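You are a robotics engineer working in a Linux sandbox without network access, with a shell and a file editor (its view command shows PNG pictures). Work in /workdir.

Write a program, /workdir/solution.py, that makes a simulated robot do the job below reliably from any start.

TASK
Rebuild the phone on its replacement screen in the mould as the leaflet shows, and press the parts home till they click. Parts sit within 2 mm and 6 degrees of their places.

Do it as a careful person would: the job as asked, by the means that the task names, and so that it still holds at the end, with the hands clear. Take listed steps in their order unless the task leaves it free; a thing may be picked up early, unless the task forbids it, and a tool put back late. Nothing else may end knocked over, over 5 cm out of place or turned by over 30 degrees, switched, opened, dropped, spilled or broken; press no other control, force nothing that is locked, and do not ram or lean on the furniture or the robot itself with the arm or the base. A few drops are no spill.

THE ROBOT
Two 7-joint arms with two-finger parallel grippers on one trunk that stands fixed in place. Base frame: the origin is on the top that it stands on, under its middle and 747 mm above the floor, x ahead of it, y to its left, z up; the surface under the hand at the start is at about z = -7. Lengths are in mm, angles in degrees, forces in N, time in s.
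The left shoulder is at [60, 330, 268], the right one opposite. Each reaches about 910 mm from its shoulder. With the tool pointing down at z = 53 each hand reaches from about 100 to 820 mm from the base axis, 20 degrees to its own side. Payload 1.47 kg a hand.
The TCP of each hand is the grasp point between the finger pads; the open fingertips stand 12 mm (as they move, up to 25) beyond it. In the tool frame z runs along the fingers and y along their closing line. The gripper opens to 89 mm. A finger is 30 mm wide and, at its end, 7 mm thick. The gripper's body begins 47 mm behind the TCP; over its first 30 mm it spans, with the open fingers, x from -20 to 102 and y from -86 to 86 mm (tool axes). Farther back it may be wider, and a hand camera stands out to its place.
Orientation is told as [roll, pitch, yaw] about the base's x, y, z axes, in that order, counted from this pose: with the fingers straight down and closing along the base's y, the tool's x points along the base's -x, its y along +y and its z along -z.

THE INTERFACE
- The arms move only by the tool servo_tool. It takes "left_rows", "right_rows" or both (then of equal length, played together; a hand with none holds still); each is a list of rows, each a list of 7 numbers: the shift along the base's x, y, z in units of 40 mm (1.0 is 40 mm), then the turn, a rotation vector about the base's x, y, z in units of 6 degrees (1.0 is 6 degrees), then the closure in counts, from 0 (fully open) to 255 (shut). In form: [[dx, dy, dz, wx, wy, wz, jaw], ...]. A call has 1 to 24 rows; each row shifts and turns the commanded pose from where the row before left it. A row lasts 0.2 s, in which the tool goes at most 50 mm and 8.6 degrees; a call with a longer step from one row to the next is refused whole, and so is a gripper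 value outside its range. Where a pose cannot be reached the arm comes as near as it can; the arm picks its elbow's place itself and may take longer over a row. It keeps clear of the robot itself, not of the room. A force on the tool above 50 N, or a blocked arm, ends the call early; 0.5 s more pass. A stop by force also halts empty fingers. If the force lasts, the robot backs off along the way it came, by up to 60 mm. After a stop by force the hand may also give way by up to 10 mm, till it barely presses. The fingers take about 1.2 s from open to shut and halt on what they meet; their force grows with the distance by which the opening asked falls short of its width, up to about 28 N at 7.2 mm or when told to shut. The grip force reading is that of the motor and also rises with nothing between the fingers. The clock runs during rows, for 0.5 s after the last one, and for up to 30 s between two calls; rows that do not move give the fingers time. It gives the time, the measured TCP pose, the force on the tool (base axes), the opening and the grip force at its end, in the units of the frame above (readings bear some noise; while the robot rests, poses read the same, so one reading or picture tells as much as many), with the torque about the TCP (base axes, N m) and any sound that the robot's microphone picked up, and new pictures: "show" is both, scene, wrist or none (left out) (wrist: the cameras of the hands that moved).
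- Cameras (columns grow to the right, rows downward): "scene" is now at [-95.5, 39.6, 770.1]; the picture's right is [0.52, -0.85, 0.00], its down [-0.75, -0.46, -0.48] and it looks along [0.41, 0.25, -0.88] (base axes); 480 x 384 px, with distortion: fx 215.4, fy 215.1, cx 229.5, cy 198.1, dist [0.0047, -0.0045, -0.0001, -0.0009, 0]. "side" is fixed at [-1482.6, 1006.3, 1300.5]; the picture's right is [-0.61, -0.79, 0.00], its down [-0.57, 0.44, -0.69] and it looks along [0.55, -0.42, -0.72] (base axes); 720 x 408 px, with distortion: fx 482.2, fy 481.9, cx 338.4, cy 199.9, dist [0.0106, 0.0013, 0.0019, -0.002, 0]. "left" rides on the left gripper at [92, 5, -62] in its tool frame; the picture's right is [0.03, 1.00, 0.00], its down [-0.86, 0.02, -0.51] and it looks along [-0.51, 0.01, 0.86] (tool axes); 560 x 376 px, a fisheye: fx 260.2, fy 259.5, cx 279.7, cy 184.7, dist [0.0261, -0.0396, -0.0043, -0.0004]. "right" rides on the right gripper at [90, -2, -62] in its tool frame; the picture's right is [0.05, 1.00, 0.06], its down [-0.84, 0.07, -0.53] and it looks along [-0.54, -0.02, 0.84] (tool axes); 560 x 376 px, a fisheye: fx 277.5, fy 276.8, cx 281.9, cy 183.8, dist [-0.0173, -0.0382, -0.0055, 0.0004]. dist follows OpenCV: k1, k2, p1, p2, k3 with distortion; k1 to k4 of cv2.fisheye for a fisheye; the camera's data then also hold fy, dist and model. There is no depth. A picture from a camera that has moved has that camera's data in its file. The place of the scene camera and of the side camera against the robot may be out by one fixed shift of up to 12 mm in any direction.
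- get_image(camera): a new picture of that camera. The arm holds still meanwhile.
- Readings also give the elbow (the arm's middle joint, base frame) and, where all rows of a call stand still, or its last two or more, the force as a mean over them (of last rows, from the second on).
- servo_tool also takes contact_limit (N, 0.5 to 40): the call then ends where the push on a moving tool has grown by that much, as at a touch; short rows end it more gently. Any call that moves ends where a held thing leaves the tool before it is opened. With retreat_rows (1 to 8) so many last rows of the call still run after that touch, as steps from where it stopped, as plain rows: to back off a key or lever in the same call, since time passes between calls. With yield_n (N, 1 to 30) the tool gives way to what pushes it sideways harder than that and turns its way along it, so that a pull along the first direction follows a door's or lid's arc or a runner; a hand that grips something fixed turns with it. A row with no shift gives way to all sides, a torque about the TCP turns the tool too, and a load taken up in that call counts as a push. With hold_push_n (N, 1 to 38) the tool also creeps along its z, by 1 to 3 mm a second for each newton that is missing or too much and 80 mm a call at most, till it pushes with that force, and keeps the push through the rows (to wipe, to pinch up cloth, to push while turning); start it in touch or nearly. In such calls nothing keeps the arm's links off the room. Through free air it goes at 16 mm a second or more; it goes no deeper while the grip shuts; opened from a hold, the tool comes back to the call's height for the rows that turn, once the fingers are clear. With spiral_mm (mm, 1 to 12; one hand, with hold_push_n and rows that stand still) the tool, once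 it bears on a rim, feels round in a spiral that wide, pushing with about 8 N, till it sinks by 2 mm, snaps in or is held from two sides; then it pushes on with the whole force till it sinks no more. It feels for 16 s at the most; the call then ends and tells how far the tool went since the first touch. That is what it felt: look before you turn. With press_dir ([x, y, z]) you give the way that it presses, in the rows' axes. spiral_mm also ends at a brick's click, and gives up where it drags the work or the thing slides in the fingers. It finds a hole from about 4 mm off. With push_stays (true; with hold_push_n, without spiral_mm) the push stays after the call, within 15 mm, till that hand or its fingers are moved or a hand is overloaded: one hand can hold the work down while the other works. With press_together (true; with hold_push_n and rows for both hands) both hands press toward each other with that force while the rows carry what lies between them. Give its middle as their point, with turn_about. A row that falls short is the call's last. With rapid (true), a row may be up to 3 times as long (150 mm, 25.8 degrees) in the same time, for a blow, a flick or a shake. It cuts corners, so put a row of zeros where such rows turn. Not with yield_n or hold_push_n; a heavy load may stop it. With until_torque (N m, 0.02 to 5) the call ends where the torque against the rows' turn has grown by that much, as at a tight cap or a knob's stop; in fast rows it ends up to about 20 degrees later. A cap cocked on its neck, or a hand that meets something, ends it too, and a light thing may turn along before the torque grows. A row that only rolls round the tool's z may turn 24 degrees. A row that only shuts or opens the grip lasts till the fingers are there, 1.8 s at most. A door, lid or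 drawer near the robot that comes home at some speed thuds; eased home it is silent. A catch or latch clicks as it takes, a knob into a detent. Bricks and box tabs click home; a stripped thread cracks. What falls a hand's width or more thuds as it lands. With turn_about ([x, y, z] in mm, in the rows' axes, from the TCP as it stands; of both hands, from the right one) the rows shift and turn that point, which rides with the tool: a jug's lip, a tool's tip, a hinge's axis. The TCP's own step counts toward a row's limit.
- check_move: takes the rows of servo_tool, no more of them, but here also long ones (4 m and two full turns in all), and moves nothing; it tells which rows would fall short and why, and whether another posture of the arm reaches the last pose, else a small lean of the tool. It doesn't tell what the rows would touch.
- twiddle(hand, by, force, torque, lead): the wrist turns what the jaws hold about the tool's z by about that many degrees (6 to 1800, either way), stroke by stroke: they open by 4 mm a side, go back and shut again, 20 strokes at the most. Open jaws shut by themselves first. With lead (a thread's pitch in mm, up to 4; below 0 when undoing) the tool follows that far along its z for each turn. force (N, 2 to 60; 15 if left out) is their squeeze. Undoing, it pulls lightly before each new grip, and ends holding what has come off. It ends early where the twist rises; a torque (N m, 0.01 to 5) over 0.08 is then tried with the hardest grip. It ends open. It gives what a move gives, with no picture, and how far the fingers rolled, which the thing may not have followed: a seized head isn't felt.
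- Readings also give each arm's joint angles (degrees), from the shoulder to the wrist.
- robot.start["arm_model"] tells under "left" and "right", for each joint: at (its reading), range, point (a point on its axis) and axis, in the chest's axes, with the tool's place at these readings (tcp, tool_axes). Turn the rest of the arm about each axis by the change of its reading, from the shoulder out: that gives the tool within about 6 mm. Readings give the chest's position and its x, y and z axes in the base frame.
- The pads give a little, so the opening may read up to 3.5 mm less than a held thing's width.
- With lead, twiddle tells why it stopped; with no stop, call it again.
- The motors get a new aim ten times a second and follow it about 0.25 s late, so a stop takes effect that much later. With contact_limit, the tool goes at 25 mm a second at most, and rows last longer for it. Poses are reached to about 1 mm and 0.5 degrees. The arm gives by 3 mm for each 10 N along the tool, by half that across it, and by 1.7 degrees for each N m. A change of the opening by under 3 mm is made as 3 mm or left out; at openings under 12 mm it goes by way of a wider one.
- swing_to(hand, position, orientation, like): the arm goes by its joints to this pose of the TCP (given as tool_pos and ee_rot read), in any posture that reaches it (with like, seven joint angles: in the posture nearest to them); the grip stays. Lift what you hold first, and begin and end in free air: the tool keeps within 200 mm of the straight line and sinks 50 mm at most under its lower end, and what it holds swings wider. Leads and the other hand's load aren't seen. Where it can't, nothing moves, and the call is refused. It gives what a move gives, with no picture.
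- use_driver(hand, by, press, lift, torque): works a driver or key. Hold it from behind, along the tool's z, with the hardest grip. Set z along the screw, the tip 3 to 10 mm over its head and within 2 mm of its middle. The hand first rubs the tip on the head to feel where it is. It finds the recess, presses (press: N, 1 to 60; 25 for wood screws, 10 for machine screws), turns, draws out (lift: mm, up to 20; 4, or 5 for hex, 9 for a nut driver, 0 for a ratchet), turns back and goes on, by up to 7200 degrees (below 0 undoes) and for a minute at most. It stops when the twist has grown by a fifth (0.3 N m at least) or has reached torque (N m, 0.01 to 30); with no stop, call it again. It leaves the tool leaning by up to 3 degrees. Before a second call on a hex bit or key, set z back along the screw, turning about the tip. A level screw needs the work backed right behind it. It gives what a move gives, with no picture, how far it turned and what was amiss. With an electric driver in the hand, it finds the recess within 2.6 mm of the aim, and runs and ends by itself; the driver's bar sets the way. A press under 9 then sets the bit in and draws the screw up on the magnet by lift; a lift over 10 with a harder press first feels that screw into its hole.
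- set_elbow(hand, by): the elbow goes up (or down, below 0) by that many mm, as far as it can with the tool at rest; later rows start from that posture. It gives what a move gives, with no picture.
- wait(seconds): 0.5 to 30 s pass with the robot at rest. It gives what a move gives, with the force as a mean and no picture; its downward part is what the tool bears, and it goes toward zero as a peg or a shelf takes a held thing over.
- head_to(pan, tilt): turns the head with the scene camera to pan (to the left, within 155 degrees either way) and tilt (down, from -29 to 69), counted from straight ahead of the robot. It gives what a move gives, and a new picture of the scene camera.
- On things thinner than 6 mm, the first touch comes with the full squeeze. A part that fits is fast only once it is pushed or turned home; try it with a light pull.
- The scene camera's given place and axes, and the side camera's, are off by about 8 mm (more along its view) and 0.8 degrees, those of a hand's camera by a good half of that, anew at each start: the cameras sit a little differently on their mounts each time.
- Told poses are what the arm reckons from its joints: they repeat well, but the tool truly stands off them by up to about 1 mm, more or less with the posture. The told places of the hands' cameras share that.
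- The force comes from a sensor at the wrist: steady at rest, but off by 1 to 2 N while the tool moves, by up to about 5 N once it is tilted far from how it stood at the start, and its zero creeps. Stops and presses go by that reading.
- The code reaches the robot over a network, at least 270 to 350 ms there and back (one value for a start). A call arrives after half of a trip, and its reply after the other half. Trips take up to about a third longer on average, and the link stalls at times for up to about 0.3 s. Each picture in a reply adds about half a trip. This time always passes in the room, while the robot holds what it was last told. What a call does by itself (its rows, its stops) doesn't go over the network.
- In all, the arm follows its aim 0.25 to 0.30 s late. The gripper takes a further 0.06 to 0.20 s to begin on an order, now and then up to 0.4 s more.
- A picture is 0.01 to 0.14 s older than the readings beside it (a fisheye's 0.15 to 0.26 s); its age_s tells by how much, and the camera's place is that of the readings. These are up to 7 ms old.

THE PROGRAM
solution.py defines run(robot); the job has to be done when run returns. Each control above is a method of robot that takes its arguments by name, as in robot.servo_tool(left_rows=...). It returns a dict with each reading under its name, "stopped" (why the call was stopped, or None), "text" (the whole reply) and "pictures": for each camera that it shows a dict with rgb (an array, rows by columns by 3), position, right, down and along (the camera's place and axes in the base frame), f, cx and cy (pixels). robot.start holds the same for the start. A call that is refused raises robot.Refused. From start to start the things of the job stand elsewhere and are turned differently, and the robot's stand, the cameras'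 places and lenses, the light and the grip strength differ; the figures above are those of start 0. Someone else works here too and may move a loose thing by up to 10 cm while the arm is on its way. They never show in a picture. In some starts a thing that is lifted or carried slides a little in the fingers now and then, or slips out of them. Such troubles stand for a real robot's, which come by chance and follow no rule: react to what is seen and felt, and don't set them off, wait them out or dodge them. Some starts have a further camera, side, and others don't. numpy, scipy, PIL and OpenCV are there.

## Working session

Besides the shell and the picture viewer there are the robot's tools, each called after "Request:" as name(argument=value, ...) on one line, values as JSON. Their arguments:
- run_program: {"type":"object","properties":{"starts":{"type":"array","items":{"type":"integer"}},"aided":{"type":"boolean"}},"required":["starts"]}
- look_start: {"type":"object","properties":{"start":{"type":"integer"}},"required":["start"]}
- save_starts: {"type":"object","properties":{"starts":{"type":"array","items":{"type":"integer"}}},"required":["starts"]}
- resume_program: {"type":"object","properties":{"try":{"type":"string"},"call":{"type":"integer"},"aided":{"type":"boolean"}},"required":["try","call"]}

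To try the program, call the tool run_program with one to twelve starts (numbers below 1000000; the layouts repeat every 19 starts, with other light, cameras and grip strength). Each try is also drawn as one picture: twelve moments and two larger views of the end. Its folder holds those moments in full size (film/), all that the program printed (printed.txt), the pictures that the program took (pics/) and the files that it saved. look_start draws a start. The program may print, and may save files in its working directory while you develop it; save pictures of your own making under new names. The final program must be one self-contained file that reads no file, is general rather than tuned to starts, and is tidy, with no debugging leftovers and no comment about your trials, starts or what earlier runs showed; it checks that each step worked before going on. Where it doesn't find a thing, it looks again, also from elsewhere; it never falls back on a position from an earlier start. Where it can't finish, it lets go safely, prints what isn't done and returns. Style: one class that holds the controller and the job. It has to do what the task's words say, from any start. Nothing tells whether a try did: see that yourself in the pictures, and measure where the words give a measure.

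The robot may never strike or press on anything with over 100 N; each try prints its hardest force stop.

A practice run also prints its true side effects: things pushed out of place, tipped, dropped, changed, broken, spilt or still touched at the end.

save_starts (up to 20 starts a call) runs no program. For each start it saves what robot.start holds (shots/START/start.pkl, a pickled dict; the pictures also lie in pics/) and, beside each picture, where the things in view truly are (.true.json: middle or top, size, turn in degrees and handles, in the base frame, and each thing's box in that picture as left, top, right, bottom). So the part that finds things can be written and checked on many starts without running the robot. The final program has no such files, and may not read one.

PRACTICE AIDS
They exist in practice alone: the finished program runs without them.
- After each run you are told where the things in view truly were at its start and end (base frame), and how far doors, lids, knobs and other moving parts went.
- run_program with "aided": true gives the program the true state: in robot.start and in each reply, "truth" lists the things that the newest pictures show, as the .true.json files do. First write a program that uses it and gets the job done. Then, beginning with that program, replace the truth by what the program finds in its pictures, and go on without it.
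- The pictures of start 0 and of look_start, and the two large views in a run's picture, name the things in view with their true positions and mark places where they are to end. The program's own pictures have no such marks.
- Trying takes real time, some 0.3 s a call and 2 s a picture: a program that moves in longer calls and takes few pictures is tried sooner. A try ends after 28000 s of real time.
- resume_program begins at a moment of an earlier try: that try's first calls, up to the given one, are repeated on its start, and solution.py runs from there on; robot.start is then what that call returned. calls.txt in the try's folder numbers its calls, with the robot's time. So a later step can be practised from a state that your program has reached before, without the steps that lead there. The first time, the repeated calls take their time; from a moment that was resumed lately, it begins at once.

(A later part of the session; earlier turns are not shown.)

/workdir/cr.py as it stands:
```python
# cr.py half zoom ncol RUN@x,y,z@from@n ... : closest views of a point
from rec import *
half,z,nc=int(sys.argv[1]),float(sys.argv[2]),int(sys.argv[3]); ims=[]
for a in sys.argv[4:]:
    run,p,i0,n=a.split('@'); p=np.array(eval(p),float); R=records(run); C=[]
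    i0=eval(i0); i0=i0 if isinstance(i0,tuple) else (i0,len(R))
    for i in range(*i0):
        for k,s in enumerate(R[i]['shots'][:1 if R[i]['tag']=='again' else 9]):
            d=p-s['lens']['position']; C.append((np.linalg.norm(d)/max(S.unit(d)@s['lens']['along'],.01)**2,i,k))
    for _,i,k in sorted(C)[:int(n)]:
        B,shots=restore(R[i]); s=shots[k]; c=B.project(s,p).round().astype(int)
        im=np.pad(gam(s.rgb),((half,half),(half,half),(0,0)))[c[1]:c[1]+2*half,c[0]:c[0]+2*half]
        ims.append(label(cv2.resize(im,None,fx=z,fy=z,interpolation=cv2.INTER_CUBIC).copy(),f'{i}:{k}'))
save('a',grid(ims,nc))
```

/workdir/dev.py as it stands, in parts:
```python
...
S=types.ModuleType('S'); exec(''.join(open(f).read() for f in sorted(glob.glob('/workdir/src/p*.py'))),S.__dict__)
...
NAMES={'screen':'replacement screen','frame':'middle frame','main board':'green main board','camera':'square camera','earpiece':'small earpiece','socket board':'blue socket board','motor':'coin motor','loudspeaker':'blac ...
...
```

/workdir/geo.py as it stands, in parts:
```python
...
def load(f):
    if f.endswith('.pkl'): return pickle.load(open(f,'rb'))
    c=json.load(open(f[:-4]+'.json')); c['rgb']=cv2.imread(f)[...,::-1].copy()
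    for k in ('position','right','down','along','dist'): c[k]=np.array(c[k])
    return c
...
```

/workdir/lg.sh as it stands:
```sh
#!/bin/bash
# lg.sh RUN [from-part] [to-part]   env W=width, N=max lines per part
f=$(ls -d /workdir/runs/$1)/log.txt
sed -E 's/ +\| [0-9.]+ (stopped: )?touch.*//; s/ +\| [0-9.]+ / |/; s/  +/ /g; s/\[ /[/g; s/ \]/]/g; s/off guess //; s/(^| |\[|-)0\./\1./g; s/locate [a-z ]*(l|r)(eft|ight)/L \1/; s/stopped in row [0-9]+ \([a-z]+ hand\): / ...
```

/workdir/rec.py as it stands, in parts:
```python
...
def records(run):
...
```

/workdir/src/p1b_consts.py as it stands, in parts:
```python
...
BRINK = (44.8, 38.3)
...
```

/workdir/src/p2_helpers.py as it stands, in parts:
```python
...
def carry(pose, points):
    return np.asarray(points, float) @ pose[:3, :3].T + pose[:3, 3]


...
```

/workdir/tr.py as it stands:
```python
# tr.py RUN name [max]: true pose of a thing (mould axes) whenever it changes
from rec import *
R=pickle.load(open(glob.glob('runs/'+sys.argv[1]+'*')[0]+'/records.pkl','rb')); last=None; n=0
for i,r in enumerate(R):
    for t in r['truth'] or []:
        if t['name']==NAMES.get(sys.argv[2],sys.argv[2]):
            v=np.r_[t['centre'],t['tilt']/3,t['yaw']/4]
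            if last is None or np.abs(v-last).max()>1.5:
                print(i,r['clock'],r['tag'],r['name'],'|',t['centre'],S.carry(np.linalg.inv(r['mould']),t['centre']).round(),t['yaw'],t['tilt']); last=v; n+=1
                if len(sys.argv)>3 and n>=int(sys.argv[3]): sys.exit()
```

Request:
run_program(starts=[113,114,117,120], aided=true)

```text
start 113: the program ran to its end; ended at 4163 s after 1130 calls; force stops 0; side effects: none; picture: runs/048_start113/film.png
truly, at the start (base frame, mm): replacement screen middle [210.0, -246.0, 16.0], turned -161.0 degrees; small earpiece middle [268.0, 327.0, 16.0], turned 99.0 degrees; coin motor middle [259.0, 387.0, 16.0], turned 89.0 degrees; middle frame middle [200.0, -142.0, 16.0], turned 0.0 degrees; green main board middle [179.0, 289.0, 16.0], turned 100.0 degrees; square camera middle [163.0, 386.0, 17.0], turned 102.0 degrees; blue socket board middle [278.0, 258.0, 16.0], turned -99.0 degrees; black loudspeaker middle [288.0, 194.0, 16.0], turned -73.0 degrees; flat battery middle [193.0, 198.0, 17.0], turned 96.0 degrees; steel shield middle [172.0, 329.0, 16.0], turned -72.0 degrees; blue rear cover middle [230.0, -348.0, 13.0], turned 4.0 degrees; leaflet middle [538.0, -45.0, 123.0], turned -94.0 degrees; battery carton middle [578.0, 453.0, 95.0], turned -53.0 degrees; battery carton middle [573.0, 461.0, 56.0], turned -59.0 degrees; component rest middle [228.0, 285.0, 7.0], turned 99.0 degrees; battery carton middle [578.0, 453.0, 18.0], turned -52.0 degrees
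truly, at the end (base frame, mm): replacement screen middle [281.0, 13.0, 22.0], turned -86.0 degrees; small earpiece middle [188.0, 66.0, 1.0], turned 18.0 degrees; middle frame middle [281.0, 13.0, 25.0], turned -86.0 degrees; green main board middle [283.0, -27.0, 26.0], turned -87.0 degrees; square camera middle [198.0, 53.0, 2.0], turned 44.0 degrees; blue socket board middle [283.0, 61.0, 26.0], turned -86.0 degrees; black loudspeaker middle [283.0, 61.0, 28.0], turned -86.0 degrees; flat battery middle [193.0, 199.0, 17.0], turned 96.0 degrees; steel shield middle [283.0, -21.0, 28.0], turned -86.0 degrees; blue rear cover middle [230.0, -348.0, 13.0], turned 4.0 degrees; battery carton middle [578.0, 453.0, 95.0], turned -53.0 degrees
is in the way of the camera.
Trying again: something is in the way of the camera.
Trying again: something is in the way of the camera.
Trying again: something is in the way of the camera.
Trying again: something is in the way of the camera.
Trying again: something is in the way of the camera.
Trying again: something is in the way of the camera.
Trying again: something is in the way of the camera.
Trying again: something is in the way of the camera.
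Trying again: something is in the way of the camera.
Trying again: something is in the way of the camera.
Trying again: something is in the way of the camera.
Trying again: something is in the way of the camera.
Trying again: something is in the way of the camera.
Trying again: something is in the way of the camera.
!!! NOT SEATED camera the camera would not go home
Trying again: something is in the way of the earpiece.
Trying again: something is in the way of the earpiece.
Trying again: something is in the way of the earpiece.
Trying again: something is in the way of the earpiece.
Trying again: something is in the way of the earpiece.
Trying again: something is in the way of the earpiece.
Trying again: something is in the way of the earpiece.
Trying again: something is in the way of the earpiece.
Trying again: something is in the way of the earpiece.
Trying again: something is in the way of the earpiece.
Trying again: something is in the way of the earpiece.
Trying again: something is in the way of the earpiece.
Trying again: something is in the way of the earpiece.
Trying again: something is in the way of the earpiece.
Trying again: something is in the way of the earpiece.
Trying again: something is in the way of the earpiece.
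Trying again: something is in the way of the earpiece.
Trying again: something is in the way of the earpiece.
!!! NOT SEATED earpiece the earpiece would not go home
Trying again: the fingers missed the socket board.
Trying again: the socket board is no longer seen where it was.
Trying again: the socket board is no longer seen where it was.
Trying again: the socket board did not get to the mould.
Trying again: the fingers missed the socket board.
Trying again: something is in the way of the motor.
Trying again: the motor is no longer seen where it was.
Trying again: something is in the way of the motor.
Trying again: the motor is no longer seen where it was.
!!! NOT SEATED motor gave up
Trying again: the fingers missed the shield.
Trying again: the fingers missed the shield.
END 4162.9 6

start 114: the program ran to its end; ended at 2121 s after 654 calls; force stops 0; side effects: none; picture: runs/048_start114/film.png
truly, at the start (base frame, mm): replacement screen middle [263.0, 535.0, 10.0], turned 166.0 degrees; small earpiece middle [193.0, -14.0, 10.0], turned 91.0 degrees; coin motor middle [295.0, -57.0, 10.0], turned 88.0 degrees; middle frame middle [247.0, 445.0, 10.0], turned 145.0 degrees; green main board middle [267.0, 38.0, 10.0], turned -52.0 degrees; square camera middle [214.0, -66.0, 11.0], turned -93.0 degrees; blue socket board middle [174.0, 45.0, 10.0], turned 126.0 degrees; black loudspeaker middle [159.0, 108.0, 10.0], turned 101.0 degrees; flat battery middle [241.0, 114.0, 11.0], turned -73.0 degrees; steel shield middle [283.0, -13.0, 9.0], turned -84.0 degrees; blue rear cover middle [280.0, 618.0, 7.0], turned -17.0 degrees; leaflet middle [536.0, 251.0, 117.0], turned -73.0 degrees; component rest middle [225.0, 30.0, 1.0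], turned -73.0 degrees; shell rest middle [262.0, 531.0, 1.0], turned -102.0 degrees
truly, at the end (base frame, mm): replacement screen middle [294.0, 284.0, 15.0], turned -91.0 degrees; small earpiece middle [294.0, 232.0, 19.0], turned 90.0 degrees; coin motor middle [274.0, 330.0, 19.0], turned 62.0 degrees; middle frame middle [294.0, 284.0, 18.0], turned -91.0 degrees; green main board middle [293.0, 244.0, 19.0], turned -91.0 degrees; square camera middle [310.0, 234.0, 20.0], turned -92.0 degrees; blue socket board middle [300.0, 330.0, 19.0], turned -91.0 degrees; black loudspeaker middle [300.0, 330.0, 21.0], turned -90.0 degrees; flat battery middle [240.0, 115.0, 11.0], turned -73.0 degrees; steel shield middle [294.0, 250.0, 21.0], turned -91.0 degrees; blue rear cover middle [280.0, 619.0, 7.0], turned -17.0 degrees; leaflet middle [536.0, 251.0, 117.0], turned -73.0 degrees
Trying again: the fingers missed the earpiece.
Trying again: the fingers missed the earpiece.
Trying again: the earpiece is no longer seen where it was.
Trying again: the fingers missed the socket board.
Trying again: something is in the way of the loudspeaker.
Trying again: something is in the way of the loudspeaker.
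Trying again: something is in the way of the loudspeaker.
Trying again: the shield did not get to the mould.
END 2120.5 9

start 117: the program ran to its end; ended at 4359 s after 1206 calls; force stops 1, the hardest at 50 N; side effects: none; picture: runs/048_start117/film.png
truly, at the start (base frame, mm): replacement screen middle [144.0, -64.0, 12.0], turned 135.0 degrees; small earpiece middle [428.0, 350.0, 13.0], turned -137.0 degrees; coin motor middle [439.0, 237.0, 13.0], turned 48.0 degrees; middle frame middle [81.0, -135.0, 13.0], turned 140.0 degrees; green main board middle [503.0, 304.0, 13.0], turned -148.0 degrees; square camera middle [388.0, 313.0, 14.0], turned 47.0 degrees; blue socket board middle [517.0, 433.0, 13.0], turned 41.0 degrees; black loudspeaker middle [471.0, 389.0, 13.0], turned 65.0 degrees; flat battery middle [571.0, 358.0, 14.0], turned 21.0 degrees; steel shield middle [470.0, 269.0, 13.0], turned -161.0 degrees; blue rear cover middle [213.0, 10.0, 10.0], turned 140.0 degrees; leaflet middle [582.0, 71.0, 122.0], turned -137.0 degrees; component rest middle [483.0, 340.0, 4.0], turned -137.0 degrees; shell rest middle [147.0, -60.0, 4.0], turned -133.0 degrees
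truly, at the end (base frame, mm): 
Trying again: something is in the way of the earpiece.
Trying again: the fingers missed the socket board.
Trying again: the fingers missed the socket board.
Trying again: the fingers missed the socket board.
Trying again: the fingers missed the socket board.
Trying again: the fingers missed the socket board.
Trying again: the fingers missed the socket board.
Trying again: the fingers missed the socket board.
Trying again: the socket board is no longer seen where it was.
Trying again: the fingers missed the socket board.
Trying again: the fingers missed the socket board.
!!! NOT SEATED socket board the socket board would not go home
Trying again: the fingers missed the loudspeaker.
Trying again: the fingers missed the loudspeaker.
Trying again: the fingers missed the loudspeaker.
Trying again: the fingers missed the loudspeaker.
Trying again: the fingers missed the loudspeaker.
Trying again: the fingers missed the loudspeaker.
Trying again: the fingers missed the loudspeaker.
Trying again: the fingers missed the loudspeaker.
Trying again: the fingers missed the loudspeaker.
Trying again: the fingers missed the loudspeaker.
Trying again: the fingers missed the loudspeaker.
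Trying again: the fingers missed the loudspeaker.
Trying again: the fingers missed the loudspeaker.
Trying again: the fingers missed the loudspeaker.
Trying again: the fingers missed the loudspeaker.
Trying again: the fingers missed the loudspeaker.
Trying again: the fingers missed the loudspeaker.
!!! NOT SEATED loudspeaker the loudspeaker would not go home
END 4358.9 7

start 120: the program ran to its end; ended at 3950 s after 1083 calls; force stops 0; side effects: none; picture: runs/048_start120/film.png
truly, at the start (base frame, mm): replacement screen middle [251.0, -127.0, 13.0], turned -159.0 degrees; coin motor middle [282.0, 452.0, 15.0], turned 105.0 degrees; middle frame middle [235.0, -38.0, 14.0], turned 19.0 degrees; green main board middle [293.0, 555.0, 14.0], turned -87.0 degrees; square camera middle [194.0, 476.0, 16.0], turned -90.0 degrees; blue socket board middle [206.0, 670.0, 14.0], turned 69.0 degrees; black loudspeaker middle [204.0, 608.0, 15.0], turned -92.0 degrees; flat battery middle [300.0, 651.0, 15.0], turned 75.0 degrees; steel shield middle [288.0, 509.0, 14.0], turned 90.0 degrees; blue rear cover middle [226.0, 55.0, 11.0], turned 13.0 degrees; leaflet middle [583.0, 167.0, 124.0], turned -101.0 degrees; shell rest middle [239.0, -37.0, 5.0], turned -85.0 degrees; component rest middle [246.0, 569.0, 6.0], turned -95.0 degrees
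truly, at the end (base frame, mm): replacement screen middle [290.0, 266.0, 21.0], turned -96.0 degrees; small earpiece middle [439.0, 111.0, 0.0], turned -128.0 degrees; coin motor middle [275.0, 310.0, 27.0], turned -67.0 degrees; middle frame middle [290.0, 266.0, 24.0], turned -95.0 degrees; green main board middle [286.0, 224.0, 25.0], turned -96.0 degrees; square camera middle [302.0, 213.0, 26.0], turned -98.0 degrees; blue socket board middle [300.0, 313.0, 25.0], turned -96.0 degrees; black loudspeaker middle [300.0, 313.0, 28.0], turned -96.0 degrees; flat battery middle [300.0, 651.0, 15.0], turned 75.0 degrees; steel shield middle [287.0, 231.0, 27.0], turned -96.0 degrees; blue rear cover middle [226.0, 55.0, 11.0], turned 13.0 degrees
Trying again: the camera did not get to the mould.
Trying again: the fingers missed the camera.
Trying again: the earpiece did not get to the mould.
!!! NOT SEATED earpiece the earpiece would not go home
Trying again: the fingers missed the socket board.
Trying again: the fingers missed the socket board.
Trying again: the fingers missed the socket board.
Trying again: the fingers missed the socket board.
Trying again: the fingers missed the motor.
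Trying again: something is in the way of the motor.
Trying again: the motor did not get to the mould.
Trying again: the fingers missed the motor.
Trying again: the fingers missed the motor.
Trying again: something is in the way of the motor.
Trying again: something is in the way of the motor.
Trying again: something is in the way of the shield.
Trying again: something is in the way of the shield.
Trying again: something is in the way of the shield.
Trying again: something is in the way of the shield.
END 3950.2 8
```

```bash
cd /workdir
cat > u57.py <<'E'
# tumbles: true tilt when held and at next look
from dev import *
for d in sorted(glob.glob(f'/workdir/runs/{sys.argv[1]}*')):
    R=pickle.load(open(d+'/records.pkl','rb')); o=[]
    for i,r in enumerate(R):
        if r['tag']!='held': continue
        f=lambda r_:[t for t in r_['truth'] or [] if t['name']==NAMES[r['name']]]
        a=f(r); b=next((f(x) for x in R[i+1:i+3] if f(x)),None)
        if not a or not b: continue
        M=np.linalg.inv(r['mould']); p,q=S.carry(M,a[0]['centre']),S.carry(M,b[0]['centre'])
        if abs(p[1])>30 or a[0]['tilt']>40: o.append('%s%s %d>%d(%.0f,%.0f,%.0f)'%(r['name'][:4],'L' if abs(p[1])>45 else '',a[0]['tilt'],b[0]['tilt'],q[0]-p[0],abs(q[1]),q[2]))
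    print(d[-6:],'; '.join(o))
E
python3 u57.py 048; W=170 N=16 ./lg.sh 048_start113 camera socket
```

```text
art113 came 1>180(6,79,-19); came 180>90(-11,60,-16); earp 1>0(-5,65,-20); sock 0>178(2,53,-10); sock 179>11(2,70,-19); motoL 0>90(1,54,-17); loud 0>169(2,61,-17); loud 179>10(3,68,-17); shie 0>157(-3,56,-13); shie 178>0(2,60,-21)
art114 came 0>0(1,78,-19); earp 0>0(-11,82,-20); motoL 1>180(1,62,-20); moto 180>0(6,42,-10); loud 0>180(-5,69,-20); loud 180>0(8,64,-20)
art117 came 0>90(20,100,-16); came 55>0(-2,0,7); earp 1>180(-6,64,-20); earp 180>0(-0,51,-10); sock 0>180(-7,70,-21)
art120 cameL 0>180(4,64,-19); came 180>0(1,58,-19); came 179>0(-20,57,-19); earp 0>0(7,42,-9); sock 0>0(1,142,-20); moto 1>180(2,75,-19); moto 180>180(2,46,-10); moto 180>0(-2,48,-10); loud 0>0(10,90,-19); shie 0>0(-1,66,-21)
== camera 533.2
 L l {0: .92} 2 [4.2 1.5 .6 -. . -9.] z -6.47
FORCED FLIP False
 no way (0,0,0,180,-24,3,.0,24)
 way left (0,0,0,180,-24,0,.0,24) 8.8 risk .0 r 121 327
 ll .8 1.0 [.26 .1 -.01] grip False [-.18 -.26 -.33] 10.6 10.8 [-.2 . -.3] lifted 10.8 [.1 . .1]
 held -.34 .8 [.49 -.01 .42 . . .01] put 0 True [. -.27 .7] fall .0
 L r 180 {0: .19,90: .25,180: .71} 17 [21.4 -21.5 -.7 -1.2 -22.6 .2] z -14.69
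 L r 180 {0: .34,90: .32,180: .51} 21 [30.6 -4.1 13.9 -4.2 12.1 -3.7] z -.78
 sighting 5 .89 [203. 48. 7.] 90
 L r 180 {0: .33,90: .25,180: .79} 15 [-6.9 .4 -8.3 . . 5.9] z -21.4
 way right (0,0,0,180,0,0,.6,0) .3 risk .0 r 400 425
 ll .61 1.0 [-.24 .09 -.01] grip True [-.05 .15 1.06] 10.6 10.8 [.2 .6 -.6] lifted 10.8 [.3 . -.1]
 held .6 .66 [-1.11 -.03 -.03 . -. -.] put 1 False [-.25 .08 -.45] fall .0
 L r 90 {0: .12,90: .78,180: .71} 18 [-21.4 10.9 -6.7 . . 34.] z -21.27
 way right (0,180,0,0,6,3,2.3,41) 11.0 risk 2.1 r 433 414
== earpiece 1358.6
 L l {0: .91} 2 [2. -.5 .8 -. -. -2.8] z -6.57
FORCED FLIP False
 way left (0,0,0,0,0,0,.6,0) .4 risk .0 r 212 331
 ll .88 1.0 [-. .17 .04] grip False [.23 -.03 -.78] 7.0 6.9 [.4 2.3 -.2] lifted 6.9 [-.2 .2 .2]
 held .71 .61 [-.04 .02 .01 . -. -.] put 0 True [-.11 -.6 .37] fall 1.4
 L l {0: .88,90: .53,180: .75} 18 [-25.5 5.1 -6.9 -. . 51.1] z -21.65
 L l {0: .86,90: .29,180: .28} 6 [-. -. -.4 -. . .] z -22.01
 way left (0,0,13,0,0,0,4.5,0) 3.1 risk .0 r 300 438
 ll .89 1.0 [-. .11 -.02] TA: something is in the way of the earpiece.
 L l {0: .84,90: .26,180: .3} 6 [.2 .2 . -. . -.4] z -21.93
 way left (0,180,13,180,0,0,4.5,0) 4.6 risk .0 r 300 426
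 ll .89 1.0 [.09 -.07 .01] TA: something is in the way of the earpiece.
 L l {0: .84,90: .28,180: .28} 6 [.1 -.1 .1 -. . .] z -21.85
 way left (0,0,9,0,0,0,4.5,0) 5.9 risk .0 r 303 436
 ll .88 1.0 [-.26 -. -.] TA: something is in the way of the earpiece.
```

```bash
cd /workdir && W=130 ./lg.sh 048_start113 camera earp | sed -n '16,40p' | grep -v "^ ll"; python3 tr.py 048_start113 camera | tail -3;  python3 cr.py 40 3.5 4 048_start113@198,53,2@30@4
```

```text
 way right (0,180,0,0,6,3,2.3,41) 11.0 risk 2.1 r 433 414
 L r 90 {0: .52,90: .75,180: .2} 17 [-.2 .5 -.3 . . .6] z -21.39
 way right (0,0,0,0,-6,-3,2.3,41) 12.8 risk 2.3 r 433 414
 L r 90 {0: .47,90: .77,180: .06} 17 [.2 -.1 .4 . . .2] z -21.07
 way right (0,180,-9,0,6,3,2.3,41) 13.7 risk 1.3 r 433 414
 L r 90 {0: .54,90: .77,180: .33} 17 [.1 -. -.1 . . -.2] z -21.16
 way right (0,180,9,0,6,3,2.3,41) 15.5 risk 1.5 r 433 414
 L r 90 {0: .5,90: .76,180: .31} 16 [-. -.4 -. . . -.1] z -21.17
 way right (0,180,-13,0,6,3,1.4,41) 17.1 risk 1.9 r 434 413
 L r 90 {0: .51,90: .78,180: .26} 17 [. .5 .2 . . -.3] z -20.99
 way right (0,0,-9,0,-6,-3,2.3,41) 18.1 risk 1.0 r 433 414
 L r 90 {0: .48,90: .74,180: .28} 17 [-.1 . -. . . .7] z -20.98
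 way right (0,0,9,0,-6,-3,2.3,41) 19.6 risk 1.0 r 433 414
 L r 90 {0: .47,90: .75,180: .28} 17 [. -.1 -. . . -.] z -21.0
 way right (0,180,13,0,6,3,2.3,41) 21.2 risk 1.0 r 433 414
 L r 90 {0: .49,90: .76,180: .3} 17 [-. -.1 -.1 . . .3] z -21.07
 way right (0,0,13,0,-6,-3,1.4,41) 23.0 risk 1.5 r 434 413
223 4046.1 held shield | [205.0, 56.0, 2.0] [-46. -72. -19.] 43.0 0
224 4068.6 locate shield | [200.0, 54.0, 2.0] [-46. -77. -19.] 45.0 0
226 4109.7 held shield | [198.0, 53.0, 2.0] [-45. -79. -19.] 44.0 0
```

View /workdir/v/a.png

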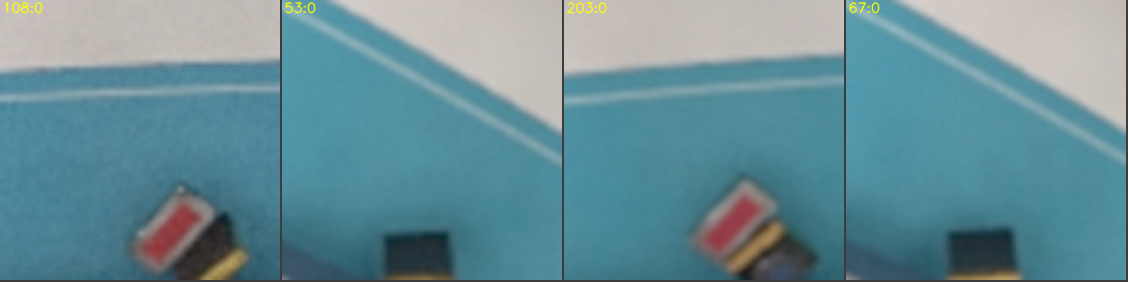

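```bash
cd /workdir && W=150 ./lg.sh 048_start117 socket motor | sed -n '6,36p' | grep -v "^TA"; W=150 ./lg.sh 048_start117 loud shield | sed -n '2,22p' | grep -v "^TA"; python3 tr.py 048_start117 "socket board" | sed -n '3,8p'; python3 tr.py 048_start117 loudspeaker | head -6
```

```text
 held .8 .9 [.54 .03 -.13 . -. .36] put 0 False [.11 .21 .16] fall .0
 L l 180 {0: .21,180: .78} 8 [-30.2 7.1 -7.5 -. . 177.1] z -22.23
 L l 180 {0: .23,180: .82} 9 [.1 -.3 -.1 . . .2] z -22.28
 way left (0,180,0,180,0,0,.3,0) 3.3 risk 3.1 r 227 253
 ll .64 1.0 [-.11 -.13 -.03] grip True [-.56 -.39 2.83] 35.6 35.3 [-2.2 .2 6.3] |the held thing left the tool
lifted 35.3 [.1 -.3 .1]
 L l 180 {0: .23,180: .81} 9 [-1. -.3 -.2 . . -.1] z -22.42
 way left (0,180,9,180,0,0,.0,0) 5.2 risk 3.1 r 220 244
 ll .8 1.0 [-.04 -.07 -.05] grip True [-.37 -.6 3.13] 35.6 35.3 [-1.2 .2 6.7] |the held thing left the tool
lifted 33.5 [.3 . .2]
 L l 180 {0: .23,180: .79} 8 [-.4 -.2 .2 . . -.2] z -22.28
 way left (0,180,13,180,0,0,.0,0) 7.0 risk 3.1 r 217 240
 ll .82 1.0 [-.02 .02 -.02] |the force on the tool passed its limit at 50 N
grip True [-1.54 -.61 5.18] 35.6 30.4 [-1.6 .5 5.7] lifted .0 [-.1 .1 -.1]
 L l 180 {0: .23,180: .84} 9 [.7 -2.1 -.2 . . .1] z -22.41
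 way left (0,180,17,180,0,0,.0,0) 8.7 risk 3.1 r 214 236
 ll .86 1.0 [.21 .11 -.] grip True [.61 -.42 3.19] 35.6 35.3 [-.1 1.3 6.1] |the held thing left the tool
lifted 33.5 [-.2 . .]
 L r 180 {0: .21,180: .56} 9 [-1.1 -.8 .5 -. -. -.3] z -22.04
 sighting 18 .69 [266. 233. 25.] 180
 L l 180 {0: -.05,180: .78} 9 [10.1 -29.4 -27.7 . . -.7] z -22.22
 L r 180 {0: .21,180: .6} 9 [-.8 -.7 .1 . -. -.1] z -22.18
 way right (0,0,-9,180,0,0,.0,0) 9.7 risk 3.1 r 635 616
 ll .58 1.0 [-.11 .09 -.05] grip True [.01 -.02 3.27] 35.7 34.4 [. -.7 5.4] lifted .0 [.1 .1 -.2]
 L r 180 {0: .21,180: .61} 9 [-.3 -.4 -.5 . -. .1] z -22.65
 way right (0,180,9,180,0,0,.0,0) 11.2 risk 3.1 r 635 616
 L l {0: .91} 2 [.7 -.1 -.4 -. -. -2.4] z -7.67
FORCED FLIP False
 way left (0,180,0,0,0,0,.0,0) .0 risk .0 r 415 252
 ll .89 1.0 [.02 -.3 .03] grip False [.12 .41 -.01] 33.5 33.5 [.1 -1. .5] lifted 33.5 [-.2 .2 -.1]
 held .86 .89 [.44 -.23 -.21 -. -. -.11] put 4 False [-.34 .48 .05] fall .0
 L l 180 {0: .61,180: .93} 12 [-30.2 -4.3 -7.9 . -. -174.7] z -22.51
 L l 180 {0: .62,180: .93} 4 [.1 -. .2 . . .] z -22.29
 way left (0,180,9,180,0,0,.0,0) .6 risk .0 r 214 244
 ll .89 1.0 [-.24 .07 -.02] grip True [-.45 -.46 3.97] 33.5 31.9 [.5 -.8 1.5] lifted .0 [. -.2 .1]
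 L l 180 {0: .63,180: .93} 4 [. -.1 -.2 . . -.3] z -22.54
 way left (0,180,13,180,0,0,.0,0) 2.4 risk .0 r 210 240
 ll .89 1.0 [-.2 -.02 .07] grip True [-.36 -.2 3.99] 33.5 32.5 [-.2 -.3 3.7] lifted .0 [-.1 . .]
 L r 180 {0: .6,180: .91} 4 [-.2 -.2 .5 -. . .4] z -22.2
 way right (0,0,-9,180,0,0,.0,0) 3.6 risk .0 r 621 616
 ll .88 1.0 [.38 .19 -.07] grip True [.49 .08 3.75] 33.7 31.6 [1.3 .6 4.4] lifted .0 [.1 .4 .]
 L r 180 {0: .59,180: .91} 4 [-. .3 -.1 -. . -.1] z -22.29
 way right (0,180,9,180,0,0,.0,0) 5.1 risk .0 r 620 616
 ll .89 1.0 [.05 .3 .15] grip True [-.55 -.06 3.54] 33.7 32.5 [2.3 .4 3.5] lifted .0 [-.2 -.2 .2]
50 1132.6 locate socket board | [276.0, 261.0, -2.0] [-53. -69. -21.] 137.0 180
55 1231.1 locate socket board | [278.0, 261.0, -2.0] [-54. -68. -21.] 137.0 180
87 1850.4 locate socket board | [279.0, 274.0, -2.0] [-65. -76. -21.] 139.0 180
180 3413.9 locate loudspeaker | [271.0, 291.0, -2.0] [-73. -93. -21.] 90.0 180
195 3730.3 locate loudspeaker | [262.0, 277.0, -2.0] [-56. -91. -21.] 92.0 180
198 3809.5 locate loudspeaker | [260.0, 278.0, -2.0] [-55. -93. -21.] 96.0 180
0 63.2 cal mould | [471.0, 389.0, 13.0] [-277.   -4.   -6.] 65.0 0
180 3413.9 locate loudspeaker | [269.0, 252.0, -1.0] [-42. -69. -20.] 145.0 180
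195 3730.3 locate loudspeaker | [268.0, 250.0, -1.0] [-39. -69. -20.] 145.0 180
198 3809.5 locate loudspeaker | [262.0, 252.0, -1.0] [-37. -75. -20.] 144.0 180
212 4089.1 locate loudspeaker | [262.0, 249.0, -1.0] [-34. -73. -20.] 144.0 180
```

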